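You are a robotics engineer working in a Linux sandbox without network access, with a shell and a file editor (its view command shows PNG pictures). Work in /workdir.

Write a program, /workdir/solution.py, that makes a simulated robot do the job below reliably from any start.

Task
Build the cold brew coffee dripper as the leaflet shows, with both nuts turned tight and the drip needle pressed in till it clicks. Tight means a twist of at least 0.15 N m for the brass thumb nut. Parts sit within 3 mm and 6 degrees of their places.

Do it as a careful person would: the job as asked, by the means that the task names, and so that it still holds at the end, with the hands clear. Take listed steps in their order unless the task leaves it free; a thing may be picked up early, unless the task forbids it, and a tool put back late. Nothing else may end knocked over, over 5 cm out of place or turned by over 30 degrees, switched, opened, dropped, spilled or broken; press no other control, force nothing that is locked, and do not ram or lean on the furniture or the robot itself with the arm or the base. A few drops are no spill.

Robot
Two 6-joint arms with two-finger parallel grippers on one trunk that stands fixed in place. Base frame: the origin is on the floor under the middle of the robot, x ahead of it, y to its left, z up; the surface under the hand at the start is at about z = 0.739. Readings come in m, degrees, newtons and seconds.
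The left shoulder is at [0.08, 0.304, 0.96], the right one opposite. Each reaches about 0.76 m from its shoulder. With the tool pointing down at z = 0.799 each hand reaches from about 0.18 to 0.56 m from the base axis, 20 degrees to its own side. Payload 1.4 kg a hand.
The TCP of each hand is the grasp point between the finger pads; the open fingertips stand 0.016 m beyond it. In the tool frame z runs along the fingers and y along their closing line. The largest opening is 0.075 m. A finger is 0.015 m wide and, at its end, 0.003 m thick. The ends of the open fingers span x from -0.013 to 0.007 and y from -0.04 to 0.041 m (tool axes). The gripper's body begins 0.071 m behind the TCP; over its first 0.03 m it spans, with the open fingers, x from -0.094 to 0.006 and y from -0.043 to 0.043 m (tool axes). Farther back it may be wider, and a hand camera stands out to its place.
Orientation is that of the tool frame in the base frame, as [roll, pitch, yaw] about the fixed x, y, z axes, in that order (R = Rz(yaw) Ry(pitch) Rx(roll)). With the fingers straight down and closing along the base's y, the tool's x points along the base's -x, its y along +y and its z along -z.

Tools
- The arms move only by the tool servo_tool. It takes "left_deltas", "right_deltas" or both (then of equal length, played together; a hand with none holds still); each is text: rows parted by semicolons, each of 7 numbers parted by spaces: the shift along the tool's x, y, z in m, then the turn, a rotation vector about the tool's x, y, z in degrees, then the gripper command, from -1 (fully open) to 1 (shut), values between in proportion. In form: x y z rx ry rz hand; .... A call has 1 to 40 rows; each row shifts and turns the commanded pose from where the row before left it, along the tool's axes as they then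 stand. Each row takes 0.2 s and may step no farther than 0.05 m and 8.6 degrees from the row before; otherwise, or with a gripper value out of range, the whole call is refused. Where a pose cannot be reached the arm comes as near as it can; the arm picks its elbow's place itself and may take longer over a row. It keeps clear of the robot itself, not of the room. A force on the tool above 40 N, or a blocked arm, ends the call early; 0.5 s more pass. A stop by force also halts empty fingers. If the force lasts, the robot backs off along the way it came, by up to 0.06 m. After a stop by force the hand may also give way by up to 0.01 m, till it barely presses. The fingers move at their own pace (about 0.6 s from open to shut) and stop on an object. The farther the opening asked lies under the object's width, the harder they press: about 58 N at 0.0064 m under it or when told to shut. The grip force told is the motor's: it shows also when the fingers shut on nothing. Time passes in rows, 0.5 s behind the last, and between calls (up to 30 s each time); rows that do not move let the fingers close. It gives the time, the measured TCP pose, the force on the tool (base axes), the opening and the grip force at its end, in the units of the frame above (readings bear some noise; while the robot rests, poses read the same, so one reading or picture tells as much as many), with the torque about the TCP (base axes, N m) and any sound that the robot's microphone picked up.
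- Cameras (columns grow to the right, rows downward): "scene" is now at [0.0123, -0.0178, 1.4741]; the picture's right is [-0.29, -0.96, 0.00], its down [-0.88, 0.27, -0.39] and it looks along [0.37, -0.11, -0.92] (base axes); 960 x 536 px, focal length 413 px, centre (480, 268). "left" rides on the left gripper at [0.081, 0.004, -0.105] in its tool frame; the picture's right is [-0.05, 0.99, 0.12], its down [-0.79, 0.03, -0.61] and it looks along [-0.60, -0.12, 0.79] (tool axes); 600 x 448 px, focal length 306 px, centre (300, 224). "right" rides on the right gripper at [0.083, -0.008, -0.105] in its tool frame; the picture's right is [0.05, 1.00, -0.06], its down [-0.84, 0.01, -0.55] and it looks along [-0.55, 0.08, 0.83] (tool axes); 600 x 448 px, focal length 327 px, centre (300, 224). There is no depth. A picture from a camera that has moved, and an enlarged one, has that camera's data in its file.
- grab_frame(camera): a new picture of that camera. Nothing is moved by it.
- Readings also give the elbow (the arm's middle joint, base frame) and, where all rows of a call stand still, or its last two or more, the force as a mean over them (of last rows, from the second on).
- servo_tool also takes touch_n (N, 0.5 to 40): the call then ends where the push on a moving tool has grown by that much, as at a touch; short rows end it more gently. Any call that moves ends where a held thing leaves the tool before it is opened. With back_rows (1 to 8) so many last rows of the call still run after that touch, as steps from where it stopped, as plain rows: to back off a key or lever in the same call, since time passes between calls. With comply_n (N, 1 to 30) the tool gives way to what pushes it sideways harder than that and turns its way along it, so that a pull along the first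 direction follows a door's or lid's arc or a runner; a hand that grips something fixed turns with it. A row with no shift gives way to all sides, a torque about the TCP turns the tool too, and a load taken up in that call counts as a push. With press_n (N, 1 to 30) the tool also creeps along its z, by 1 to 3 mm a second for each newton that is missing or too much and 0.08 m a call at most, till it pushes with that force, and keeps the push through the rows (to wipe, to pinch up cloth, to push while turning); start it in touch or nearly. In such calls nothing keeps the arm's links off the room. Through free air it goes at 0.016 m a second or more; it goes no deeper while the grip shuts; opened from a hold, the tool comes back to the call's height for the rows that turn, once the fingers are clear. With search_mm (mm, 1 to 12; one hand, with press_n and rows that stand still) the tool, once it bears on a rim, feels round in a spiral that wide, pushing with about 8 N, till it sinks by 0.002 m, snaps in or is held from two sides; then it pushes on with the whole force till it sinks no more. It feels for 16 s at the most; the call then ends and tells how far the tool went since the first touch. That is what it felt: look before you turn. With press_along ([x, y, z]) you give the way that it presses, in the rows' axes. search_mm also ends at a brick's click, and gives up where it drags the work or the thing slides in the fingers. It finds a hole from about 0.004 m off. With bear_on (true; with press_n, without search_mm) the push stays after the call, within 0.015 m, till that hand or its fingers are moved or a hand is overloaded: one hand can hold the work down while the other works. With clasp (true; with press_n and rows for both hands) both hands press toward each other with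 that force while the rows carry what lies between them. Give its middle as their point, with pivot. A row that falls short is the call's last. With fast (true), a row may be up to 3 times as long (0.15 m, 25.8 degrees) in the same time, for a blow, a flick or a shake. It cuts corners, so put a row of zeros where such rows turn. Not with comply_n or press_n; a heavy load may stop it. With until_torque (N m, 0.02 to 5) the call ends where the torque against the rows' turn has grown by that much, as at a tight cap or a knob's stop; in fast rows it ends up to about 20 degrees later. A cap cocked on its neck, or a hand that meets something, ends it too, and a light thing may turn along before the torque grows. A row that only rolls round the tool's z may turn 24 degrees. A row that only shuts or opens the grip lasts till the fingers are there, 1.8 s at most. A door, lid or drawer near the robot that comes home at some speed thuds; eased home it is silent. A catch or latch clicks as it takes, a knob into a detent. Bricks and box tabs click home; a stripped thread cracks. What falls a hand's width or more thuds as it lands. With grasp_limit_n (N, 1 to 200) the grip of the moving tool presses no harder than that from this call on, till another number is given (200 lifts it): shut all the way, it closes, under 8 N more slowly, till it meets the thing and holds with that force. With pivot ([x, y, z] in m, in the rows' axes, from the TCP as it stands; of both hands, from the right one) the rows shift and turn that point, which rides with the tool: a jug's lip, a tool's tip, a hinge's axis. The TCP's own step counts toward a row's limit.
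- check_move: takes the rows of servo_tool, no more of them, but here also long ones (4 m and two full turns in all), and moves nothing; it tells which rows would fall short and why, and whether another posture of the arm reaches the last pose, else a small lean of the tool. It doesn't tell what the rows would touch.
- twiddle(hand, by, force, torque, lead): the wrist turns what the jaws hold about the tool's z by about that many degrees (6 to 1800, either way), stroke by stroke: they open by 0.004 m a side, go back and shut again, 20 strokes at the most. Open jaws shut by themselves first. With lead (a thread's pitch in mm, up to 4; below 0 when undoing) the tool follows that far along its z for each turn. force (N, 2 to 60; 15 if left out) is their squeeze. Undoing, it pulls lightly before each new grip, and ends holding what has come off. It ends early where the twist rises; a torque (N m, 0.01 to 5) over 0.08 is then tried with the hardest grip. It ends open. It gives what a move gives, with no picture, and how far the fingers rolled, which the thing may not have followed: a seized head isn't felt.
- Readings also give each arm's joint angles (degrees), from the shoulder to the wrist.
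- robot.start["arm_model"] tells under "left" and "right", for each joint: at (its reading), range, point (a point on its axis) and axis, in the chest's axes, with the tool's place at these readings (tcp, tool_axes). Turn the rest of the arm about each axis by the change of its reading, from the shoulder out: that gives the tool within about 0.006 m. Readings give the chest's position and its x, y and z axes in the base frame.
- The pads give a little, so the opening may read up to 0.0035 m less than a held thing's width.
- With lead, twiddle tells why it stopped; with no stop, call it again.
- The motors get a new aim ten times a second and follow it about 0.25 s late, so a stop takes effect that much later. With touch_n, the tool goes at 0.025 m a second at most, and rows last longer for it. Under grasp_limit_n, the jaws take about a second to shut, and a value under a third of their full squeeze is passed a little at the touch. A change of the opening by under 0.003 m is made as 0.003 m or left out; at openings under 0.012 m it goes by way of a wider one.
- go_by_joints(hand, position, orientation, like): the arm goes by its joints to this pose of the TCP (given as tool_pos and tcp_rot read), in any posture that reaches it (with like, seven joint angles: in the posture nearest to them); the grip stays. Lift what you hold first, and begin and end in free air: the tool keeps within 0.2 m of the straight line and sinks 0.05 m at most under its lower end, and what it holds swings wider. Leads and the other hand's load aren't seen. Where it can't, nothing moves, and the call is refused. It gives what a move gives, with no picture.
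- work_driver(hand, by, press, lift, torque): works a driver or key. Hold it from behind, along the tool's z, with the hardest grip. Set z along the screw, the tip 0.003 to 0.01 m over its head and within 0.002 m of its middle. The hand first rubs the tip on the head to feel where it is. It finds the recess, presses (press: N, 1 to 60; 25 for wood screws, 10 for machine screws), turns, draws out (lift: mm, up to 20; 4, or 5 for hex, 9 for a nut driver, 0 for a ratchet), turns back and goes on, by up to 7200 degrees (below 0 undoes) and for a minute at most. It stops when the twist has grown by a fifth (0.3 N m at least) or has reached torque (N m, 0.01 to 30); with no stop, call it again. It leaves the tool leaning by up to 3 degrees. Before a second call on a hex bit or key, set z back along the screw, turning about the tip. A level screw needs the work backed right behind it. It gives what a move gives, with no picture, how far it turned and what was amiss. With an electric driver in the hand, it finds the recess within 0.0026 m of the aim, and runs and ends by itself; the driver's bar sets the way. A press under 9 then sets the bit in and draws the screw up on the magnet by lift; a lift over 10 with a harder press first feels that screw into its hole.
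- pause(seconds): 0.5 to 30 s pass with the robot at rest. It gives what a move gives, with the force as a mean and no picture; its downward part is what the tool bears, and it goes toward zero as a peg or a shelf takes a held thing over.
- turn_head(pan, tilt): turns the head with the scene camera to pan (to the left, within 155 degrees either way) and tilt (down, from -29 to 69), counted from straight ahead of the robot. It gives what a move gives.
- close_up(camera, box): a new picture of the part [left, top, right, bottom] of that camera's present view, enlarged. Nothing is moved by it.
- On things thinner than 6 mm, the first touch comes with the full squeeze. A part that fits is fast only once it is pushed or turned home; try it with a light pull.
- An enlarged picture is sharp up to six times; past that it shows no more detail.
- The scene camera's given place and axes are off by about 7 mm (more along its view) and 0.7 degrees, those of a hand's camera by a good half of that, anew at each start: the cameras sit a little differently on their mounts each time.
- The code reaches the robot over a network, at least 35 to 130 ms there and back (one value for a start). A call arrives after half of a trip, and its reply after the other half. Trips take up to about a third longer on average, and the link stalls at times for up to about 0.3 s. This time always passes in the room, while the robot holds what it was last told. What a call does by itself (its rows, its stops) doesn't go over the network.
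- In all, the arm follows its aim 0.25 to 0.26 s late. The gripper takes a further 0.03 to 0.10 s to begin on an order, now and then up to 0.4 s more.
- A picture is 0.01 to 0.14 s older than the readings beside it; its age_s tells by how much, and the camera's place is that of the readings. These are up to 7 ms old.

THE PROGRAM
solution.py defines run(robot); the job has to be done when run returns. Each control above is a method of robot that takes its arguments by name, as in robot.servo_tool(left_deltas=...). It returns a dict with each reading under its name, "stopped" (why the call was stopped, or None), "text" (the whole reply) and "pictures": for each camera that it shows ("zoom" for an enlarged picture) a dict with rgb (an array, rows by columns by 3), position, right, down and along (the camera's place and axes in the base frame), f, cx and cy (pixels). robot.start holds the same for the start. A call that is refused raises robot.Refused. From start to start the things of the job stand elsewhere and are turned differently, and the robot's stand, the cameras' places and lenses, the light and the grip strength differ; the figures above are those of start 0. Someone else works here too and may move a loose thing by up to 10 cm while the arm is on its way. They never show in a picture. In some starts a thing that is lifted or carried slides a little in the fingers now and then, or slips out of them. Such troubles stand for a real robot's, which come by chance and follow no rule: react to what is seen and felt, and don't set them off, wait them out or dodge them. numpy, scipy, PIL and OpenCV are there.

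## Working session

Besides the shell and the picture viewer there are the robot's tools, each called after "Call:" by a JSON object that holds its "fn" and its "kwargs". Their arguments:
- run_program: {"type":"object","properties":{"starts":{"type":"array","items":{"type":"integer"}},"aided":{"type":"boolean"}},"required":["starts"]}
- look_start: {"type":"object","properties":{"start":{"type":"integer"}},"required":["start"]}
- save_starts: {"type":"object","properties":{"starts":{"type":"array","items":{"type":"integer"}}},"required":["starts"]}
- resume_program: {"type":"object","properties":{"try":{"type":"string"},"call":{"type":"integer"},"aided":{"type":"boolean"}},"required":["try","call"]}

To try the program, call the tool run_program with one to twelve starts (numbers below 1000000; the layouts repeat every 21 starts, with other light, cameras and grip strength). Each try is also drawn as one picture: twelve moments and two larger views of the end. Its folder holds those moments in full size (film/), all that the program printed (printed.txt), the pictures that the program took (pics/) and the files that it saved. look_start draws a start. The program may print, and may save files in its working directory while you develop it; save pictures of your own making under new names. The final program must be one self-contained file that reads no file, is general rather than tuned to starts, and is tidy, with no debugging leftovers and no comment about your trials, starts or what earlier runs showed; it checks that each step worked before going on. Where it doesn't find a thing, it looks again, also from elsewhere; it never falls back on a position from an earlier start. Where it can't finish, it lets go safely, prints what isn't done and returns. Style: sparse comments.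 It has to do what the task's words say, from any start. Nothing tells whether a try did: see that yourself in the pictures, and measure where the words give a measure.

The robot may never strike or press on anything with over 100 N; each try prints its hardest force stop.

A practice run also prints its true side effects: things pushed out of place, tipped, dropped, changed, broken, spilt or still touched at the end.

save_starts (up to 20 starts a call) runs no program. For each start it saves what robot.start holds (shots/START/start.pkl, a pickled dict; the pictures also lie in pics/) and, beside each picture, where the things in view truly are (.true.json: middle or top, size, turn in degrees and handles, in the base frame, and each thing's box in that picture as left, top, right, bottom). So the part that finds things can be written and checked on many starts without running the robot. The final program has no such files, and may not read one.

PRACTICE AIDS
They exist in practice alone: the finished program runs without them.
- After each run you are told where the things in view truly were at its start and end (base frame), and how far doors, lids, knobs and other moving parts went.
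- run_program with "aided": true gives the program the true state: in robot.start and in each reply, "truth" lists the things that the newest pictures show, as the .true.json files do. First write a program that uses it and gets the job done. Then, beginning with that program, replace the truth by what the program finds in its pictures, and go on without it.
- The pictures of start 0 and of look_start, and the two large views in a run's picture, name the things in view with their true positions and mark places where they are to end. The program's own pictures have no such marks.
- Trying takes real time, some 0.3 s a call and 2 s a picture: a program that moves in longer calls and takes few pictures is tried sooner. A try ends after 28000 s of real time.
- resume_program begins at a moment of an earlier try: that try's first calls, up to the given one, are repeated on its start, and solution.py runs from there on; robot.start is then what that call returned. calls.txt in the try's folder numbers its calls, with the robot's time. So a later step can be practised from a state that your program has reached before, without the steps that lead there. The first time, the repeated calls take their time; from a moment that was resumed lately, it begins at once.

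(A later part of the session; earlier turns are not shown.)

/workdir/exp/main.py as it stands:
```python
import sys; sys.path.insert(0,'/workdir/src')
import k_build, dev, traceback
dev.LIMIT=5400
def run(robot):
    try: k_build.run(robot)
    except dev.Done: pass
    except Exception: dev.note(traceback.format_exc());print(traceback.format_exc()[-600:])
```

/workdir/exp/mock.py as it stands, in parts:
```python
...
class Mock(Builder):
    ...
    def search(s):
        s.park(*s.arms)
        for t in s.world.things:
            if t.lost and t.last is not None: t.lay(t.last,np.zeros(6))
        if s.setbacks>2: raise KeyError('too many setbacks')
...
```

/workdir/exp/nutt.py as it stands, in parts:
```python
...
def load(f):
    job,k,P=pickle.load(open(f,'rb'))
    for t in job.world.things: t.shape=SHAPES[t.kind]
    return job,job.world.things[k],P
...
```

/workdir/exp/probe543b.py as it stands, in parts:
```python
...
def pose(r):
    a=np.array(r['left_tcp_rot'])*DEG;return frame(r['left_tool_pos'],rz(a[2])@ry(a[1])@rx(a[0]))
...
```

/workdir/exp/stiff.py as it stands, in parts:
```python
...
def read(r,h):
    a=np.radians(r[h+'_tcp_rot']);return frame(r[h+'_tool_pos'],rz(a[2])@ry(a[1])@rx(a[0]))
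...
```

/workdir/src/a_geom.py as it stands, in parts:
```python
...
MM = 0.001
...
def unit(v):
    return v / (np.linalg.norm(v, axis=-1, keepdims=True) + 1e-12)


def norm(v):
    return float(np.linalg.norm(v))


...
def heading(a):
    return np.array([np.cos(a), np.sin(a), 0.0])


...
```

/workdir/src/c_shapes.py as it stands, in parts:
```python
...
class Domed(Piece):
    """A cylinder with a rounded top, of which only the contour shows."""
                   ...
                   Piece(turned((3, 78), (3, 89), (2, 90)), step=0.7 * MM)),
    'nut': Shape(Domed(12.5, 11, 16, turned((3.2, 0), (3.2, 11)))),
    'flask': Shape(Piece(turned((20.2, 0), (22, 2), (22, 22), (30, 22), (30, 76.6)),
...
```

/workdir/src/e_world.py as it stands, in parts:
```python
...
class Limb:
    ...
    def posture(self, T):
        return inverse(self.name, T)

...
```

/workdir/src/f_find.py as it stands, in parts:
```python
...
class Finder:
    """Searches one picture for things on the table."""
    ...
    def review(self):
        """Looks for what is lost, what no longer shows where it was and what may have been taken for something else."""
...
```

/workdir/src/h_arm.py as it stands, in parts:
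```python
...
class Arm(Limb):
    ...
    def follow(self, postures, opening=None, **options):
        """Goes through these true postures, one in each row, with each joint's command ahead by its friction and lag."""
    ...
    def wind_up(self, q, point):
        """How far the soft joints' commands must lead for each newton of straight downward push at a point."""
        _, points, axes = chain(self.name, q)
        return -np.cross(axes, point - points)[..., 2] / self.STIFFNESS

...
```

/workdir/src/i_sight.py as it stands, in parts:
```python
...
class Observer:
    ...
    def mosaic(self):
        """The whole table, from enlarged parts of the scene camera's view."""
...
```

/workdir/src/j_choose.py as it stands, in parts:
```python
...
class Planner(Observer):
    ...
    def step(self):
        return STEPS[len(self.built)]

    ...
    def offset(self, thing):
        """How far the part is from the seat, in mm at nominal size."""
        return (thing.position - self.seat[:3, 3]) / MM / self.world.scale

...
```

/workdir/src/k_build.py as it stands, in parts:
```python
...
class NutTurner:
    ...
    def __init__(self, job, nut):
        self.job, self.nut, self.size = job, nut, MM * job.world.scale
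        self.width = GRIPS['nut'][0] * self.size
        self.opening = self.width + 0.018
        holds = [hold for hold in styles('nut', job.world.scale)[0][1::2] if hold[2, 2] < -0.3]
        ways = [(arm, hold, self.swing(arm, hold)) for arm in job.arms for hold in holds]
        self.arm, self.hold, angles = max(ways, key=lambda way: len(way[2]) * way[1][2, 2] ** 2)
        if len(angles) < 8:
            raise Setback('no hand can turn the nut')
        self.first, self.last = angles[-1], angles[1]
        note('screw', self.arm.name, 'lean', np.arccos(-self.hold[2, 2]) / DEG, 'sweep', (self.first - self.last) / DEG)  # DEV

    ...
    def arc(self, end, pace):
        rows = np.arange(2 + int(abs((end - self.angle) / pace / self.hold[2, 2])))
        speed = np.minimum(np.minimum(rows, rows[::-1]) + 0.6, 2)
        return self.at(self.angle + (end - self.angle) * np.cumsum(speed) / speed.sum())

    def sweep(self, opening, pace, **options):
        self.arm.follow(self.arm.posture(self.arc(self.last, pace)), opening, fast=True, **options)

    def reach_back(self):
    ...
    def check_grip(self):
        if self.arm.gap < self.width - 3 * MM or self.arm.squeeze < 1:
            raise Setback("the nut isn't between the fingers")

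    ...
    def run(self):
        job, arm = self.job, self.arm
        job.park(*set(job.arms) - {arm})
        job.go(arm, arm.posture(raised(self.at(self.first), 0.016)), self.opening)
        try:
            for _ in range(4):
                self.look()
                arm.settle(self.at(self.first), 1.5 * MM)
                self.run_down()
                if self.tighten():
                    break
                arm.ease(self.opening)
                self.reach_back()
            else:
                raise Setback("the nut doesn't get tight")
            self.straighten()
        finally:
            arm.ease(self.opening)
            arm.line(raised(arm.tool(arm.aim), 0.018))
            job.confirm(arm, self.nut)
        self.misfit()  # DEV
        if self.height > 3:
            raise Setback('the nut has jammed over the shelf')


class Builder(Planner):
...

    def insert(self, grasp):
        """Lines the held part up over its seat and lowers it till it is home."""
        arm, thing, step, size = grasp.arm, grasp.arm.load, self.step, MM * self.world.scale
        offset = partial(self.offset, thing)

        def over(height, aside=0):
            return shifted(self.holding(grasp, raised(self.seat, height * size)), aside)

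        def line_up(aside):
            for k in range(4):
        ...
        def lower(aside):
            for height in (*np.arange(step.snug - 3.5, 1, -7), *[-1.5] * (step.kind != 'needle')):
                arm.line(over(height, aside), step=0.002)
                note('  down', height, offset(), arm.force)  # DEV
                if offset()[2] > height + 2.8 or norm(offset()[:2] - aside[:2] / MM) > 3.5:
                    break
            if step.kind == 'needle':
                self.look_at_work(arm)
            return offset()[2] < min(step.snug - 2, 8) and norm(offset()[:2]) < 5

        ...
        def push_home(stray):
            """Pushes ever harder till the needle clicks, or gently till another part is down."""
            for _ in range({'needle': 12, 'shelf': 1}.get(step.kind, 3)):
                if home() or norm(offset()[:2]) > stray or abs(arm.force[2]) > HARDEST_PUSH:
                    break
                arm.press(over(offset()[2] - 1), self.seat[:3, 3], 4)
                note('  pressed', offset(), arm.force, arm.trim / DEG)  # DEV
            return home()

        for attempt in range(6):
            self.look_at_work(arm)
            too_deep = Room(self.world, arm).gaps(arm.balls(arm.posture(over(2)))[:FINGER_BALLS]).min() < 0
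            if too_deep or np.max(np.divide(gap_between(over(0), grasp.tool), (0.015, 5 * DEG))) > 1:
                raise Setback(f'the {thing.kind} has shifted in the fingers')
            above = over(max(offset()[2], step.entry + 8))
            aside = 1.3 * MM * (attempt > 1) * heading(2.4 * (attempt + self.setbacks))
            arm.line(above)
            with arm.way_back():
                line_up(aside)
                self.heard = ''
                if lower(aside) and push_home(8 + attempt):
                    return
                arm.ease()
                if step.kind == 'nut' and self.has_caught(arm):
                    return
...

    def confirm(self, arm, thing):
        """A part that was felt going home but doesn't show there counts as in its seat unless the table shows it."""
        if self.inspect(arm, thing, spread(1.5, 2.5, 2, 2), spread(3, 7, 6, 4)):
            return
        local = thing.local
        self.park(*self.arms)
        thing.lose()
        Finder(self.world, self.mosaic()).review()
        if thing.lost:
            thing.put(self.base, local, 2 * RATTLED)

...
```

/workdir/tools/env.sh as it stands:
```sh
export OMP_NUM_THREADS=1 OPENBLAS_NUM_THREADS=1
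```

```bash
cd /workdir && . tools/env.sh && python - <<'EOF'
import re
def sub(f,a,b):
    s=open(f).read();assert s.count(a)==1,(f,a,s.count(a));open(f,'w').write(s.replace(a,b))
sub('src/c_shapes.py',"Domed(12.5, 11, 16, ","Domed(12.25, 11, 16.1, ")
k='src/k_build.py'
sub(k,"""        self.opening = self.width + 0.018
""","""        self.opening, self.felt = self.width + 0.018, True
""")
sub(k,"""        self.arm.follow(self.arm.posture(self.arc(self.last, pace)), opening, fast=True, **options)
""","""        \"\"\"Turns the nut while bearing down on it with a newton, as the post would come up with it otherwise.\"\"\"
        q = self.arm.posture(self.arc(self.last, pace))
        self.arm.follow(q + self.arm.wind_up(q, self.nut.position), opening, fast=True, **options)
""")
sub(k,"""        if self.arm.gap < self.width - 3 * MM or self.arm.squeeze < 1:
            raise""","""        self.felt = self.arm.gap > self.width - 3 * MM and self.arm.squeeze >= 1
        if not self.felt:
            raise""")
sub(k,"job.confirm(arm, self.nut)","job.confirm(arm, self.nut, self.felt)")
sub(k,"""    def confirm(self, arm, thing):
        \"\"\"A part that was felt going home but doesn't show there counts as in its seat unless the table shows it.\"\"\"
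""","""    def confirm(self, arm, thing, felt=True):
        \"\"\"A part that has gone home but doesn't show there counts as in its seat unless it is found elsewhere.\"\"\"
""")
sub(k,"""        Finder(self.world, self.mosaic()).review()
        if thing.lost:
""","""        if felt:
            Finder(self.world, self.mosaic()).review()
        else:
            self.search()
        if thing.lost:
""")
sub(k,"""                if offset()[2] > height + 2.8 or norm(offset()[:2] - aside[:2] / MM) > 3.5:
                    break
""","""                on_thread = step.kind == 'nut' and offset()[2] < 0.5
                if on_thread or offset()[2] > height + 2.8 or norm(offset()[:2] - aside[:2] / MM) > 3.5:
                    break
""")
sub(k,"{'needle': 12, 'shelf': 1}","{'needle': 12, 'shelf': 1, 'nut': 0}")
sub(k,"""            aside = 1.3 * MM * (attempt > 1) * heading(2.4 * (attempt + self.setbacks))
""","""            aside = self.aim_off(arm, attempt)
""")
sub(k,"""    def insert(self, grasp):
""","""    def aim_off(self, arm, attempt):
        \"\"\"Where to try beside the seat; for a nut mostly along the hand camera's view, in which it is least sure.\"\"\"
        around = 1.3 * MM * (attempt > 1) * heading(2.4 * (attempt + self.setbacks))
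        depth = unit((arm.load.position - (arm.pose() @ arm.mount)[:3, 3]) * (1, 1, 0))
        return around / 2 + 1.7 * MM * (attempt // 2) * (-1) ** attempt * depth if arm.load.kind == 'nut' else around

    def insert(self, grasp):
""")
EOF
grep -n "nut" src/f_find.py src/j_choose.py | head -20; cat exp/mock.py | head -60; timeout 500 python exp/mock.py 15 2>&1 | tail -5
```

```text
src/f_find.py:20:    'long': WALNUT, 'short': WALNUT, 'nut': BRASS, 'needle': BRASS, 'rack': PINE, 'rest': PINE,
src/f_find.py:28:                'amber', 'flask', 'filter', 'nut', 'beaker')
src/j_choose.py:252:        for thing in [t for t in parts if t in self.built and t.kind not in ('filter', 'nut', 'needle')]:
"""Kinematic stand-in for the robot, with perfect sight: tests planning and routing."""
import sys; sys.path[:0]=['/workdir/exp','/workdir/tools','/workdir/src']
from mkw import *
from k_build import *
import dev,time,traceback
from scipy.spatial.transform import Rotation
class Fake:
    def __init__(s,w):
        s.w=w;s.T={h:a.read.copy() for h,a in w.arms.items()};s.g={h:.075 for h in SIDE};s.t=0;s.n=0;s.job=None;s.width=.024;s.low=9
    def true(s,h):
        a=s.w.arms[h];q=inverse(h,s.T[h]);return a.tool(q+a.error(a.levers_at(q)))
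    def reply(s):
        r=dict(stopped=None,text='',heard='click' if max(abs(a.trim[1]) for a in s.w.arms.values())>.002 else '')
        for h in SIDE: r.update({h+'_tool_pos':s.T[h][:3,3].copy(),h+'_tcp_rot':Rotation.from_matrix(s.T[h][:3,:3]).as_euler('xyz',degrees=True),h+'_finger_gap':s.g[h],h+'_grip_force':9,h+'_contact_force':[0,0,0],h+'_ft_torque':[0,0,0],h+'_joint angles':0})
        return r
    def servo_tool(s,**kw):
        s.n+=1;s.t+=.6
        if kw.get('grasp_limit_n')==12: return dict(s.reply(),stopped='torque')
        for h in SIDE:
            for row in kw[h+'_deltas'].split(';') if h+'_deltas' in kw else ():
                v=np.array(row.split(),float);assert norm(v[:3])<=.05 and norm(v[3:6])<=8.6*(3 if kw.get('fast') else 1) and abs(v[6])<=1
                s.T[h]=s.T[h]@frame(v[:3],rot(v[3:6]*DEG));s.g[h]=(1-v[6])*.0375;s.t+=.2
                if v[6]==1: s.g[h]=s.width-.001
        return s.reply()
    def go_by_joints(s,**kw): return s.reply()
    class Refused(Exception): pass
    def pause(s,**kw): return s.reply()
class Mock(Builder):
    def __init__(s,lay):
        w=s.world=true_world(lay);s.robot=Fake(w);s.arms=list(w.arms.values());s.heard='';s.setbacks=0
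        for a in s.arms: a.__class__=Arm;a.levers=a.levers_at(a.q);a.squeeze=0;a.connect(s.call)
        s.base,s.built=w.one('base'),[];s.tower=Tower(s.base)
        setup(s)
    def pictures(s,*a): return []
    close_up=pictures
    def sight(s,*a,**k): return True
    def tell_ends_apart(s,*a): pass
    def take_hold(s,t,g): s.robot.width=g.width;return Builder.take_hold(s,t,g)
    def drag(s,t,arm,tool,way):
        s.drags=getattr(s,'drags',0)+1
        if s.drags>3: raise KeyError('drags')
        T=t.pose();Builder.drag(s,t,arm,tool,way);r=(apply(tool,TIPS)-t.middle)[:2];rho=t.shape.reach*.55
        t.lay(frame(t.middle+way*.8,rz((r[0]*way[1]-r[1]*way[0])/(r@r+rho**2)*.7))@shifted(T,-t.middle),np.zeros(6));note('plan drag','%d,%d,%d'%(*t.middle[:2]/MM,np.arctan2(*t.pose()[1::-1,2])/DEG))
    def search(s):
        s.park(*s.arms)
        for t in s.world.things:
            if t.lost and t.last is not None: t.lay(t.last,np.zeros(6))
        if s.setbacks>2: raise KeyError('too many setbacks')
import os
def setup(j):
    w=j.world;dx=float(os.environ.get('DX',0))*MM;rng=np.random.default_rng(int(os.environ.get('SEED',0))+int(j.base.position[0]*1e5))
    for a in j.arms: w.belief.x[a.footing]=(dx,0,0,0,-1.2*DEG,0)
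    for kind in os.environ.get('TOPPLE','').split():
        t=w.one(kind);S=toppled(kind,w.scale)
        for _ in range(300):
            T=frame((rng.uniform(.25,.62),rng.uniform(-.5,.5),w.table),rz(rng.uniform(0,7)))@S[rng.integers(len(S))]
            P=apply(T,t.shape.skin*w.scale)
            if Room(w,j.arms[0],[t],True).gaps(with_radii(P,0.)).min()>.006 and w.inside_table(P).min()>0: break
        t.lay(T,np.zeros(6))
Arm.twisting=property(lambda s:.3)
15 built 17 sim 728 calls 335 cpu 21 
```

```bash
cd /workdir && cp -r src bak/src059 && cp exp/main.py solution.py
```

```text
(no output)
```

Call:
{"fn": "run_program", "kwargs": {"starts": [540,543,532,525,484,531,566,553,557,555,549,562], "aided": true}}

```text
start 540: the program ran to its end; ended at 940 s after 580 calls; force stops 0; side effects: none; picture: runs/059_start540/film.png
truly, at the start (base frame, m): dripper base middle [0.307, 0.097, 0.759], turned -180.0 degrees; long post middle [0.526, 0.343, 0.829], turned 159.0 degrees; short post middle [0.504, 0.303, 0.809], turned 70.0 degrees; long post middle [0.549, 0.383, 0.829], turned 61.0 degrees; short post middle [0.481, 0.263, 0.809], turned -130.0 degrees; dripper shelf middle [0.462, -0.08, 0.767], turned -3.0 degrees; dripper shelf middle [0.422, -0.194, 0.767], turned -37.0 degrees; cork cup middle [0.421, 0.333, 0.762], turned 70.0 degrees; coffee beaker middle [0.59, -0.096, 0.788], turned 93.0 degrees; beaker funnel middle [0.36, 0.447, 0.757], turned 144.0 degrees; amber grounds glass middle [0.223, 0.262, 0.777], turned -14.0 degrees; steel filter middle [0.604, 0.123, 0.771], turned 125.0 degrees; shower dish middle [0.671, 0.377, 0.755], turned 97.0 degrees; blue water flask middle [0.476, 0.609, 0.784],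 turned 161.0 degrees; flask lid middle [0.565, -0.338, 0.754], turned -107.0 degrees; brass thumb nut middle [0.325, -0.16, 0.754], turned 125.0 degrees
truly, at the end (base frame, m): dripper base middle [0.307, 0.097, 0.759], turned -180.0 degrees; long post middle [0.235, 0.097, 0.836], turned 87.0 degrees; short post middle [0.378, 0.098, 0.944], turned -4.0 degrees; long post middle [0.378, 0.097, 0.836], turned -1.0 degrees; short post middle [0.235, 0.097, 0.944], turned 176.0 degrees; dripper shelf middle [0.307, 0.097, 0.895], turned 0.0 degrees; dripper shelf middle [0.307, 0.097, 0.974], turned 0.0 degrees; cork cup middle [0.307, 0.096, 0.774], turned -34.0 degrees; coffee beaker middle [0.308, 0.097, 0.804], turned 130.0 degrees; beaker funnel middle [0.307, 0.096, 0.85], turned 78.0 degrees; amber grounds glass middle [0.306, 0.097, 0.903], turned -89.0 degrees; steel filter middle [0.306, 0.097, 0.901], turned 103.0 degrees; shower dish middle [0.306, 0.097, 0.937], turned 51.0 degrees; blue water flask middle [0.306, 0.097, 0.996], turned 85.0 degrees; flask lid middle [0.306, 0.098, 1.036], turned -44.0 degrees; brass thumb nut middle [0.378, 0.098, 0.987], turned 169.0 degrees
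The dripper is built.

start 543: the program ran to its end; ended at 1353 s after 825 calls; force stops 0; side effects: none; picture: runs/059_start543/film.png
truly, at the start (base frame, m): dripper base middle [0.533, 0.1, 0.755], turned -7.0 degrees; long post middle [0.593, 0.295, 0.821], turned 102.0 degrees; short post middle [0.596, 0.252, 0.802], turned 100.0 degrees; long post middle [0.59, 0.338, 0.821], turned 94.0 degrees; short post middle [0.599, 0.209, 0.802], turned -168.0 degrees; dripper shelf middle [0.457, -0.135, 0.763], turned -53.0 degrees; dripper shelf middle [0.372, -0.211, 0.763], turned 148.0 degrees; cork cup middle [0.356, 0.345, 0.757], turned 102.0 degrees; coffee beaker middle [0.501, 0.517, 0.782], turned 110.0 degrees; beaker funnel middle [0.282, -0.271, 0.753], turned -11.0 degrees; steel filter middle [0.479, 0.37, 0.766], turned -120.0 degrees; shower dish middle [0.228, 0.134, 0.751], turned 17.0 degrees; blue water flask middle [0.529, -0.032, 0.778], turned 56.0 degrees; flask lid middle [0.572, -0.359, 0.75], turned -148.0 degrees; brass thumb nut middle [0.244, -0.051, 0.75], turned 58.0 degrees; brass thumb nut middle [0.312, 0.128, 0.75], turned -10.0 degrees
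truly, at the end (base frame, m): dripper base middle [0.533, 0.1, 0.755], turned -7.0 degrees; long post middle [0.6, 0.092, 0.827], turned 82.0 degrees; short post middle [0.6, 0.092, 0.93], turned 79.0 degrees; long post middle [0.466, 0.109, 0.827], turned 80.0 degrees; short post middle [0.466, 0.109, 0.93], turned 168.0 degrees; dripper shelf middle [0.533, 0.1, 0.883], turned -7.0 degrees; dripper shelf middle [0.533, 0.101, 0.958], turned 173.0 degrees; cork cup middle [0.533, 0.1, 0.769], turned 71.0 degrees; coffee beaker middle [0.534, 0.1, 0.797], turned 58.0 degrees; beaker funnel middle [0.534, 0.099, 0.84], turned 34.0 degrees; amber grounds glass middle [0.533, 0.101, 0.891], turned -48.0 degrees; steel filter middle [0.533, 0.101, 0.888], turned -155.0 degrees; shower dish middle [0.533, 0.101, 0.923], turned 82.0 degrees; blue water flask middle [0.533, 0.101, 0.978], turned 73.0 degrees; flask lid middle [0.533, 0.101, 1.016], turned -79.0 degrees; brass thumb nut middle [0.466, 0.109, 0.97], turned 68.0 degrees
The dripper is built.

start 532: the program ran to its end; ended at 1395 s after 836 calls; force stops 0; side effects: none; picture: runs/059_start532/film.png
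truly, at the start (base frame, m): dripper base middle [0.503, 0.043, 0.753], turned 120.0 degrees; long post middle [0.596, 0.278, 0.821], turned -27.0 degrees; short post middle [0.595, 0.225, 0.802], turned -19.0 degrees; long post middle [0.611, 0.32, 0.821], turned -27.0 degrees; short post middle [0.568, 0.195, 0.802], turned 71.0 degrees; dripper shelf middle [0.521, -0.164, 0.761], turned -170.0 degrees; dripper shelf middle [0.507, -0.266, 0.761], turned 43.0 degrees; cork cup middle [0.427, 0.297, 0.756], turned 7.0 degrees; coffee beaker middle [0.371, 0.473, 0.782], turned -4.0 degrees; beaker funnel middle [0.407, 0.217, 0.752], turned 175.0 degrees; amber grounds glass middle [0.33, 0.128, 0.771], turned 165.0 degrees; steel filter middle [0.642, -0.108, 0.765], turned 42.0 degrees; shower dish middle [0.483, -0.384, 0.75], turned -148.0 degrees; blue water flask middle [0.255, 0.34, 0.778], turned 82.0 degrees; flask lid middle [0.604, 0.46, 0.749], turned -125.0 degrees; brass thumb nut middle [0.343, -0.007, 0.749], turned 37.0 degrees
truly, at the end (base frame, m): dripper base middle [0.503, 0.043, 0.753], turned 120.0 degrees; long post middle [0.468, 0.103, 0.828], turned -62.0 degrees; short post middle [0.468, 0.103, 0.933], turned -64.0 degrees; long post middle [0.537, -0.016, 0.828], turned -61.0 degrees; short post middle [0.537, -0.016, 0.933], turned 26.0 degrees; dripper shelf middle [0.502, 0.043, 0.961], turned -60.0 degrees; dripper shelf middle [0.502, 0.043, 0.885], turned 120.0 degrees; cork cup middle [0.503, 0.043, 0.768], turned -39.0 degrees; coffee beaker middle [0.503, 0.043, 0.797], turned -64.0 degrees; beaker funnel middle [0.503, 0.044, 0.841], turned 158.0 degrees; amber grounds glass middle [0.503, 0.043, 0.893], turned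 166.0 degrees; steel filter middle [0.503, 0.043, 0.89], turned 60.0 degrees; shower dish middle [0.503, 0.042, 0.926], turned -100.0 degrees; blue water flask middle [0.502, 0.044, 0.982], turned 46.0 degrees; flask lid middle [0.502, 0.043, 1.021], turned -176.0 degrees; brass thumb nut middle [0.537, -0.016, 0.974], turned -151.0 degrees
The dripper is built.

start 525: the program ran to its end; ended at 1029 s after 598 calls; force stops 0; side effects: none; picture: runs/059_start525/film.png
truly, at the start (base frame, m): dripper base middle [0.34, -0.094, 0.751], turned 158.0 degrees; long post middle [0.594, 0.16, 0.817], turned 37.0 degrees; short post middle [0.621, 0.126, 0.799], turned -153.0 degrees; long post middle [0.568, 0.194, 0.817], turned 132.0 degrees; short post middle [0.647, 0.091, 0.799], turned -153.0 degrees; dripper shelf middle [0.404, -0.267, 0.759], turned 22.0 degrees; dripper shelf middle [0.417, -0.369, 0.759], turned 7.0 degrees; cork cup middle [0.363, 0.232, 0.754], turned 92.0 degrees; coffee beaker middle [0.513, -0.195, 0.778], turned -154.0 degrees; beaker funnel middle [0.596, -0.047, 0.749], turned 152.0 degrees; amber grounds glass middle [0.333, 0.144, 0.768], turned -126.0 degrees; steel filter middle [0.245, -0.319, 0.762], turned -57.0 degrees; shower dish middle [0.278, -0.606, 0.747], turned -30.0 degrees; blue water flask middle [0.511, -0.013, 0.775], turned -23.0 degrees; flask lid middle [0.289, 0.312, 0.746], turned 169.0 degrees; brass thumb nut middle [0.389, -0.533, 0.746], turned 91.0 degrees
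truly, at the end (base frame, m): dripper base middle [0.34, -0.094, 0.751], turned 158.0 degrees; long post middle [0.278, -0.069, 0.823], turned 65.0 degrees; short post middle [0.403, -0.12, 0.926], turned -117.0 degrees; short post middle [0.278, -0.068, 0.926], turned -117.0 degrees; dripper shelf middle [0.34, -0.094, 0.954], turned -22.0 degrees; dripper shelf middle [0.34, -0.094, 0.879], turned -22.0 degrees; cork cup middle [0.341, -0.094, 0.765], turned 64.0 degrees; coffee beaker middle [0.341, -0.094, 0.793], turned -131.0 degrees; shower dish middle [0.339, -0.093, 0.919], turned 60.0 degrees; blue water flask middle [0.34, -0.094, 0.974], turned -43.0 degrees; flask lid middle [0.341, -0.094, 1.012], turned 137.0 degrees; brass thumb nut middle [0.403, -0.12, 0.966], turned -53.0 degrees; brass thumb nut middle [0.278, -0.068, 0.966], turned 60.0 degrees; drip needle middle [0.34, -0.094, 0.989], turned 171.0 degrees; shelf rest middle [0.422, -0.338, 0.746], turned 4.0 degrees
The dripper is built.

start 484: the program ran to its end; ended at 1189 s after 694 calls; force stops 0; side effects: none; picture: runs/059_start484/film.png
truly, at the start (base frame, m): dripper base middle [0.463, 0.078, 0.753], turned 164.0 degrees; long post middle [0.596, 0.345, 0.829], turned -78.0 degrees; short post middle [0.612, 0.298, 0.808], turned 109.0 degrees; long post middle [0.581, 0.392, 0.829], turned 108.0 degrees; short post middle [0.628, 0.251, 0.808], turned 115.0 degrees; dripper shelf middle [0.505, -0.082, 0.76], turned -150.0 degrees; dripper shelf middle [0.519, -0.203, 0.76], turned 10.0 degrees; cork cup middle [0.269, 0.161, 0.756], turned -71.0 degrees; coffee beaker middle [0.305, 0.465, 0.785], turned -115.0 degrees; beaker funnel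 middle [0.712, 0.317, 0.751], turned 13.0 degrees; amber grounds glass middle [0.495, -0.337, 0.773], turned -175.0 degrees; steel filter middle [0.454, 0.473, 0.766], turned 118.0 degrees; shower dish middle [0.468, 0.352, 0.748], turned 116.0 degrees; blue water flask middle [0.687, 0.524, 0.78], turned 147.0 degrees; flask lid middle [0.367, -0.221, 0.747], turned 78.0 degrees; brass thumb nut middle [0.668, -0.08, 0.747], turned -7.0 degrees
truly, at the end (base frame, m): dripper base middle [0.463, 0.078, 0.753], turned 164.0 degrees; long post middle [0.388, 0.1, 0.836], turned -109.0 degrees; short post middle [0.537, 0.056, 0.954], turned 70.0 degrees; long post middle [0.537, 0.056, 0.836], turned 72.0 degrees; short post middle [0.388, 0.099, 0.954], turned 70.0 degrees; dripper shelf middle [0.462, 0.078, 0.987], turned 164.0 degrees; dripper shelf middle [0.462, 0.078, 0.9], turned -16.0 degrees; cork cup middle [0.463, 0.079, 0.769], turned -37.0 degrees; coffee beaker middle [0.462, 0.079, 0.802], turned -177.0 degrees; beaker funnel middle [0.463, 0.079, 0.851], turned -33.0 degrees; amber grounds glass middle [0.463, 0.078, 0.91], turned -127.0 degrees; steel filter middle [0.462, 0.078, 0.907], turned 65.0 degrees; shower dish middle [0.462, 0.079, 0.947], turned 84.0 degrees; blue water flask middle [0.462, 0.077, 1.01], turned 58.0 degrees; flask lid middle [0.461, 0.077, 1.053], turned 109.0 degrees; brass thumb nut middle [0.388, 0.099, 1.001], turned -61.0 degrees
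The dripper is built.

start 531: the program ran to its end; ended at 1375 s after 772 calls; force stops 0; side effects: none; picture: runs/059_start531/film.png
truly, at the start (base frame, m): dripper base middle [0.502, 0.082, 0.761], turned 18.0 degrees; long post middle [0.589, 0.378, 0.836], turned -2.0 degrees; short post middle [0.586, 0.329, 0.815], turned -105.0 degrees; long post middle [0.593, 0.426, 0.836], turned 177.0 degrees; short post middle [0.582, 0.281, 0.815], turned 5.0 degrees; dripper shelf middle [0.447, -0.09, 0.763], turned -16.0 degrees; dripper shelf middle [0.435, -0.182, 0.768], turned -25.0 degrees; cork cup middle [0.271, 0.3, 0.764], turned -158.0 degrees; coffee beaker middle [0.41, 0.282, 0.792], turned 23.0 degrees; beaker funnel middle [0.196, -0.018, 0.76], turned 12.0 degrees; amber grounds glass middle [0.71, 0.478, 0.781], turned -52.0 degrees; steel filter middle [0.571, -0.125, 0.774], turned -152.0 degrees; shower dish middle [0.273, 0.444, 0.757], turned -29.0 degrees; blue water flask middle [0.365, 0.389, 0.788], turned 168.0 degrees; flask lid middle [0.316, 0.154, 0.756], turned 84.0 degrees; brass thumb nut middle [0.293, -0.044, 0.756], turned -75.0 degrees
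truly, at the end (base frame, m): dripper base middle [0.502, 0.082, 0.761], turned 18.0 degrees; long post middle [0.429, 0.058, 0.843], turned -74.0 degrees; short post middle [0.574, 0.106, 0.958], turned -166.0 degrees; short post middle [0.429, 0.058, 0.958], turned -76.0 degrees; dripper shelf middle [0.502, 0.082, 0.99], turned 18.0 degrees; dripper shelf middle [0.502, 0.082, 0.906], turned 18.0 degrees; cork cup middle [0.501, 0.082, 0.777], turned -125.0 degrees; coffee beaker middle [0.502, 0.082, 0.809], turned -1.0 degrees; beaker funnel middle [0.502, 0.082, 0.858], turned 97.0 degrees; amber grounds glass middle [0.501, 0.082, 0.915], turned -95.0 degrees; steel filter middle [0.5, 0.082, 0.912], turned -131.0 degrees; shower dish middle [0.5, 0.082, 0.951], turned -44.0 degrees; blue water flask middle [0.502, 0.081, 1.013], turned 125.0 degrees; flask lid middle [0.503, 0.08, 1.055], turned 103.0 degrees; brass thumb nut middle [0.429, 0.058, 1.004], turned -48.0 degrees; drip needle middle [0.502, 0.081, 1.029], turned 132.0 degrees
The dripper is built.

start 566: the program ran to its end; ended at 1233 s after 725 calls; force stops 0; side effects: none; picture: runs/059_start566/film.png
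truly, at the start (base frame, m): dripper base middle [0.556, 0.071, 0.749], turned 104.0 degrees; long post middle [0.427, 0.317, 0.816], turned -81.0 degrees; short post middle [0.428, 0.273, 0.797], turned -10.0 degrees; long post middle [0.427, 0.36, 0.816], turned 90.0 degrees; short post middle [0.444, 0.225, 0.797], turned -94.0 degrees; dripper shelf middle [0.515, -0.138, 0.758], turned -42.0 degrees; dripper shelf middle [0.471, -0.264, 0.758], turned -38.0 degrees; cork cup middle [0.288, 0.517, 0.751], turned 50.0 degrees; coffee beaker middle [0.512, 0.518, 0.777], turned -84.0 degrees; beaker funnel middle [0.643, -0.267, 0.747], turned -166.0 degrees; amber grounds glass middle [0.25, 0.332, 0.766], turned 180.0 degrees; steel filter middle [0.375, -0.134, 0.76], turned -44.0 degrees; shower dish middle [0.558, -0.362, 0.745], turned 98.0 degrees; blue water flask middle [0.213, 0.132, 0.773], turned -68.0 degrees; flask lid middle [0.66, 0.471, 0.744], turned 19.0 degrees; brass thumb nut middle [0.277, 0.382, 0.744], turned -129.0 degrees
truly, at the end (base frame, m): dripper base middle [0.556, 0.071, 0.749], turned 104.0 degrees; long post middle [0.573, 0.004, 0.823], turned -78.0 degrees; short post middle [0.539, 0.137, 0.927], turned 10.0 degrees; long post middle [0.539, 0.137, 0.823], turned 101.0 degrees; short post middle [0.572, 0.004, 0.927], turned -170.0 degrees; dripper shelf middle [0.556, 0.071, 0.879], turned -76.0 degrees; dripper shelf middle [0.556, 0.071, 0.956], turned -76.0 degrees; cork cup middle [0.556, 0.07, 0.763], turned 12.0 degrees; coffee beaker middle [0.556, 0.071, 0.792], turned -135.0 degrees; beaker funnel middle [0.556, 0.071, 0.836], turned -148.0 degrees; amber grounds glass middle [0.555, 0.071, 0.887], turned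 70.0 degrees; steel filter middle [0.555, 0.07, 0.885], turned -15.0 degrees; shower dish middle [0.555, 0.071, 0.92], turned 157.0 degrees; blue water flask middle [0.556, 0.071, 0.976], turned -177.0 degrees; flask lid middle [0.557, 0.071, 1.015], turned -22.0 degrees; brass thumb nut middle [0.539, 0.137, 0.968], turned 109.0 degrees
The dripper is built.

start 553: the program ran to its end; ended at 1329 s after 798 calls; force stops 0; side effects: none; picture: runs/059_start553/film.png
truly, at the start (base frame, m): dripper base middle [0.503, 0.043, 0.753], turned 120.0 degrees; long post middle [0.596, 0.278, 0.821], turned -27.0 degrees; short post middle [0.595, 0.225, 0.802], turned -19.0 degrees; long post middle [0.611, 0.32, 0.821], turned -27.0 degrees; short post middle [0.568, 0.195, 0.802], turned 71.0 degrees; dripper shelf middle [0.521, -0.164, 0.761], turned -170.0 degrees; dripper shelf middle [0.507, -0.266, 0.761], turned 43.0 degrees; cork cup middle [0.427, 0.297, 0.756], turned 7.0 degrees; coffee beaker middle [0.371, 0.473, 0.782], turned -4.0 degrees; beaker funnel middle [0.407, 0.217, 0.752], turned 175.0 degrees; amber grounds glass middle [0.33, 0.128, 0.771], turned 165.0 degrees; steel filter middle [0.642, -0.108, 0.765], turned 42.0 degrees; shower dish middle [0.483, -0.384, 0.75], turned -148.0 degrees; blue water flask middle [0.255, 0.34, 0.778], turned 82.0 degrees; flask lid middle [0.604, 0.46, 0.749], turned -125.0 degrees; brass thumb nut middle [0.343, -0.007, 0.749], turned 37.0 degrees
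truly, at the end (base frame, m): dripper base middle [0.503, 0.043, 0.753], turned 120.0 degrees; long post middle [0.468, 0.103, 0.828], turned -62.0 degrees; short post middle [0.468, 0.103, 0.933], turned -64.0 degrees; long post middle [0.537, -0.016, 0.828], turned -60.0 degrees; short post middle [0.537, -0.016, 0.933], turned 26.0 degrees; dripper shelf middle [0.502, 0.043, 0.885], turned 120.0 degrees; dripper shelf middle [0.503, 0.044, 0.961], turned 120.0 degrees; cork cup middle [0.503, 0.043, 0.768], turned -38.0 degrees; coffee beaker middle [0.503, 0.043, 0.797], turned -64.0 degrees; beaker funnel middle [0.503, 0.043, 0.841], turned 159.0 degrees; amber grounds glass middle [0.503, 0.043, 0.893], turned -177.0 degrees; steel filter middle [0.502, 0.043, 0.89], turned 63.0 degrees; shower dish middle [0.503, 0.043, 0.926], turned -93.0 degrees; blue water flask middle [0.503, 0.043, 0.982], turned -20.0 degrees; flask lid middle [0.503, 0.042, 1.021], turned -172.0 degrees; brass thumb nut middle [0.537, -0.016, 0.974], turned 180.0 degrees
The dripper is built.

start 557: the program ran to its end; ended at 1084 s after 642 calls; force stops 0; side effects: none; picture: runs/059_start557/film.png
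truly, at the start (base frame, m): dripper base middle [0.347, -0.034, 0.748], turned -42.0 degrees; long post middle [0.558, 0.13, 0.82], turned 107.0 degrees; short post middle [0.572, 0.084, 0.8], turned -84.0 degrees; long post middle [0.545, 0.175, 0.82], turned -66.0 degrees; short post middle [0.585, 0.039, 0.8], turned 12.0 degrees; dripper shelf middle [0.444, -0.22, 0.757], turned 20.0 degrees; dripper shelf middle [0.435, -0.345, 0.757], turned 16.0 degrees; cork cup middle [0.372, 0.188, 0.751], turned 174.0 degrees; coffee beaker middle [0.3, 0.194, 0.778], turned -69.0 degrees; beaker funnel middle [0.371, 0.351, 0.746], turned -131.0 degrees; amber grounds glass middle [0.565, -0.153, 0.767], turned -80.0 degrees; steel filter middle [0.73, -0.386, 0.76], turned -129.0 degrees; shower dish middle [0.576, 0.368, 0.744], turned -93.0 degrees; blue water flask middle [0.52, -0.011, 0.774], turned -118.0 degrees; flask lid middle [0.587, -0.441, 0.743], turned -104.0 degrees; brass thumb nut middle [0.578, -0.234, 0.743], turned -79.0 degrees
truly, at the end (base frame, m): dripper base middle [0.347, -0.034, 0.748], turned -43.0 degrees; long post middle [0.293, 0.016, 0.828], turned 44.0 degrees; short post middle [0.402, -0.084, 0.94], turned -137.0 degrees; long post middle [0.402, -0.084, 0.828], turned -44.0 degrees; short post middle [0.293, 0.016, 0.94], turned -47.0 degrees; dripper shelf middle [0.347, -0.034, 0.971], turned -43.0 degrees; dripper shelf middle [0.347, -0.034, 0.889], turned -43.0 degrees; cork cup middle [0.347, -0.034, 0.763], turned 144.0 degrees; coffee beaker middle [0.346, -0.034, 0.795], turned -95.0 degrees; beaker funnel middle [0.345, -0.034, 0.842], turned 169.0 degrees; amber grounds glass middle [0.347, -0.034, 0.897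], turned -54.0 degrees; steel filter middle [0.347, -0.034, 0.895], turned -142.0 degrees; shower dish middle [0.347, -0.034, 0.933], turned -150.0 degrees; blue water flask middle [0.347, -0.033, 0.993], turned -133.0 degrees; flask lid middle [0.347, -0.033, 1.034], turned -47.0 degrees; brass thumb nut middle [0.293, 0.016, 0.984], turned -77.0 degrees
The dripper is built.

start 555: the program ran to its end; ended at 1156 s after 650 calls; force stops 0; side effects: none; picture: runs/059_start555/film.png
truly, at the start (base frame, m): dripper base middle [0.489, 0.151, 0.761], turned 175.0 degrees; long post middle [0.564, 0.423, 0.836], turned 88.0 degrees; short post middle [0.563, 0.375, 0.815], turned -81.0 degrees; long post middle [0.566, 0.472, 0.836], turned -94.0 degrees; short post middle [0.562, 0.326, 0.815], turned -81.0 degrees; dripper shelf middle [0.477, -0.018, 0.768], turned 6.0 degrees; dripper shelf middle [0.48, -0.117, 0.764], turned -2.0 degrees; cork cup middle [0.222, 0.352, 0.764], turned 135.0 degrees; coffee beaker middle [0.39, 0.458, 0.792], turned 79.0 degrees; beaker funnel middle [0.43, 0.355, 0.759], turned -41.0 degrees; amber grounds glass middle [0.627, -0.283, 0.781], turned -32.0 degrees; steel filter middle [0.449, 0.67, 0.774], turned 156.0 degrees; shower dish middle [0.321, -0.025, 0.757], turned -112.0 degrees; blue water flask middle [0.309, 0.298, 0.788], turned -23.0 degrees; flask lid middle [0.267, 0.523, 0.756], turned -157.0 degrees; brass thumb nut middle [0.617, -0.14, 0.756], turned -92.0 degrees
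truly, at the end (base frame, m): dripper base middle [0.489, 0.151, 0.761], turned 175.0 degrees; long post middle [0.413, 0.157, 0.843], turned 83.0 degrees; short post middle [0.565, 0.144, 0.959], turned -99.0 degrees; long post middle [0.565, 0.144, 0.843], turned -97.0 degrees; short post middle [0.413, 0.157, 0.959], turned -99.0 degrees; dripper shelf middle [0.489, 0.151, 0.906], turned -5.0 degrees; dripper shelf middle [0.489, 0.151, 0.991], turned -5.0 degrees; cork cup middle [0.489, 0.15, 0.777], turned 142.0 degrees; coffee beaker middle [0.488, 0.15, 0.809], turned 33.0 degrees; beaker funnel middle [0.487, 0.15, 0.858], turned -69.0 degrees; amber grounds glass middle [0.49, 0.151, 0.915], turned 12.0 degrees; steel filter middle [0.49, 0.151, 0.912], turned 92.0 degrees; shower dish middle [0.49, 0.151, 0.952], turned -80.0 degrees; blue water flask middle [0.488, 0.151, 1.013], turned 19.0 degrees; flask lid middle [0.488, 0.151, 1.056], turned 106.0 degrees; brass thumb nut middle [0.565, 0.144, 1.005], turned -57.0 degrees
The dripper is built.

start 549: the program ran to its end; ended at 1069 s after 623 calls; force stops 0; side effects: none; picture: runs/059_start549/film.png
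truly, at the start (base frame, m): dripper base middle [0.414, 0.225, 0.752], turned -99.0 degrees; long post middle [0.571, 0.521, 0.818], turned 96.0 degrees; short post middle [0.574, 0.478, 0.8], turned 180.0 degrees; long post middle [0.568, 0.564, 0.818], turned -167.0 degrees; short post middle [0.578, 0.435, 0.8], turned 84.0 degrees; dripper shelf middle [0.437, 0.076, 0.76], turned 154.0 degrees; dripper shelf middle [0.433, -0.058, 0.76], turned 0.0 degrees; cork cup middle [0.261, 0.57, 0.755], turned 171.0 degrees; coffee beaker middle [0.393, 0.367, 0.78], turned 24.0 degrees; beaker funnel middle [0.643, -0.036, 0.751], turned 33.0 degrees; amber grounds glass middle [0.452, 0.402, 0.769], turned 154.0 degrees; steel filter middle [0.582, 0.275, 0.763], turned -39.0 degrees; shower dish middle [0.339, 0.52, 0.748], turned 106.0 degrees; blue water flask middle [0.592, 0.18, 0.776], turned 140.0 degrees; flask lid middle [0.566, -0.245, 0.747], turned -30.0 degrees; brass thumb nut middle [0.28, -0.034, 0.748], turned -11.0 degrees
truly, at the end (base frame, m): dripper base middle [0.414, 0.225, 0.752], turned -99.0 degrees; long post middle [0.404, 0.159, 0.825], turned 80.0 degrees; short post middle [0.424, 0.292, 0.927], turned 167.0 degrees; long post middle [0.424, 0.292, 0.825], turned 169.0 degrees; short post middle [0.404, 0.159, 0.927], turned 77.0 degrees; dripper shelf middle [0.414, 0.225, 0.88], turned 81.0 degrees; dripper shelf middle [0.414, 0.225, 0.955], turned 81.0 degrees; cork cup middle [0.414, 0.226, 0.766], turned 106.0 degrees; coffee beaker middle [0.414, 0.227, 0.795], turned -1.0 degrees; beaker funnel middle [0.415, 0.227, 0.838], turned 64.0 degrees; amber grounds glass middle [0.414, 0.225, 0.888], turned 125.0 degrees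; steel filter middle [0.414, 0.225, 0.886], turned -19.0 degrees; shower dish middle [0.413, 0.225, 0.921], turned 55.0 degrees; blue water flask middle [0.414, 0.225, 0.975], turned 171.0 degrees; flask lid middle [0.414, 0.225, 1.013], turned 55.0 degrees; brass thumb nut middle [0.404, 0.159, 0.968], turned -33.0 degrees
The dripper is built.

start 562: the program ran to its end; ended at 1145 s after 631 calls; force stops 0; side effects: none; picture: runs/059_start562/film.png
truly, at the start (base frame, m): dripper base middle [0.405, -0.024, 0.748], turned 155.0 degrees; long post middle [0.609, 0.183, 0.82], turned -73.0 degrees; short post middle [0.62, 0.137, 0.8], turned 92.0 degrees; long post middle [0.598, 0.229, 0.82], turned 98.0 degrees; short post middle [0.63, 0.092, 0.8], turned 2.0 degrees; dripper shelf middle [0.548, -0.179, 0.757], turned -32.0 degrees; dripper shelf middle [0.529, -0.289, 0.757], turned 158.0 degrees; cork cup middle [0.781, 0.274, 0.751], turned 63.0 degrees; coffee beaker middle [0.342, 0.188, 0.778], turned 29.0 degrees; beaker funnel middle [0.605, -0.054, 0.747], turned -137.0 degrees; amber grounds glass middle [0.468, 0.299, 0.767], turned -154.0 degrees; steel filter middle [0.34, -0.151, 0.76], turned 123.0 degrees; shower dish middle [0.415, -0.38, 0.744], turned -81.0 degrees; blue water flask middle [0.291, 0.306, 0.774], turned 162.0 degrees; flask lid middle [0.486, 0.2, 0.743], turned -138.0 degrees; brass thumb nut middle [0.619, -0.42, 0.743], turned -142.0 degrees
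truly, at the end (base frame, m): dripper base middle [0.405, -0.024, 0.748], turned 155.0 degrees; long post middle [0.339, 0.008, 0.827], turned -119.0 degrees; short post middle [0.471, -0.055, 0.939], turned 60.0 degrees; short post middle [0.339, 0.008, 0.939], turned -30.0 degrees; dripper shelf middle [0.405, -0.024, 0.969], turned -25.0 degrees; dripper shelf middle [0.405, -0.024, 0.888], turned 155.0 degrees; cork cup middle [0.405, -0.024, 0.763], turned -93.0 degrees; coffee beaker middle [0.404, -0.024, 0.794], turned 8.0 degrees; beaker funnel middle [0.405, -0.024, 0.841], turned -122.0 degrees; amber grounds glass middle [0.406, -0.024, 0.896], turned 163.0 degrees; steel filter middle [0.406, -0.024, 0.894], turned 134.0 degrees; shower dish middle [0.405, -0.024, 0.931], turned -30.0 degrees; blue water flask middle [0.405, -0.023, 0.991], turned 177.0 degrees; flask lid middle [0.405, -0.023, 1.032], turned -169.0 degrees; brass thumb nut middle [0.471, -0.055, 0.982], turned -78.0 degrees; brass thumb nut middle [0.339, 0.008, 0.982], turned 40.0 degrees
The dripper is built.
```

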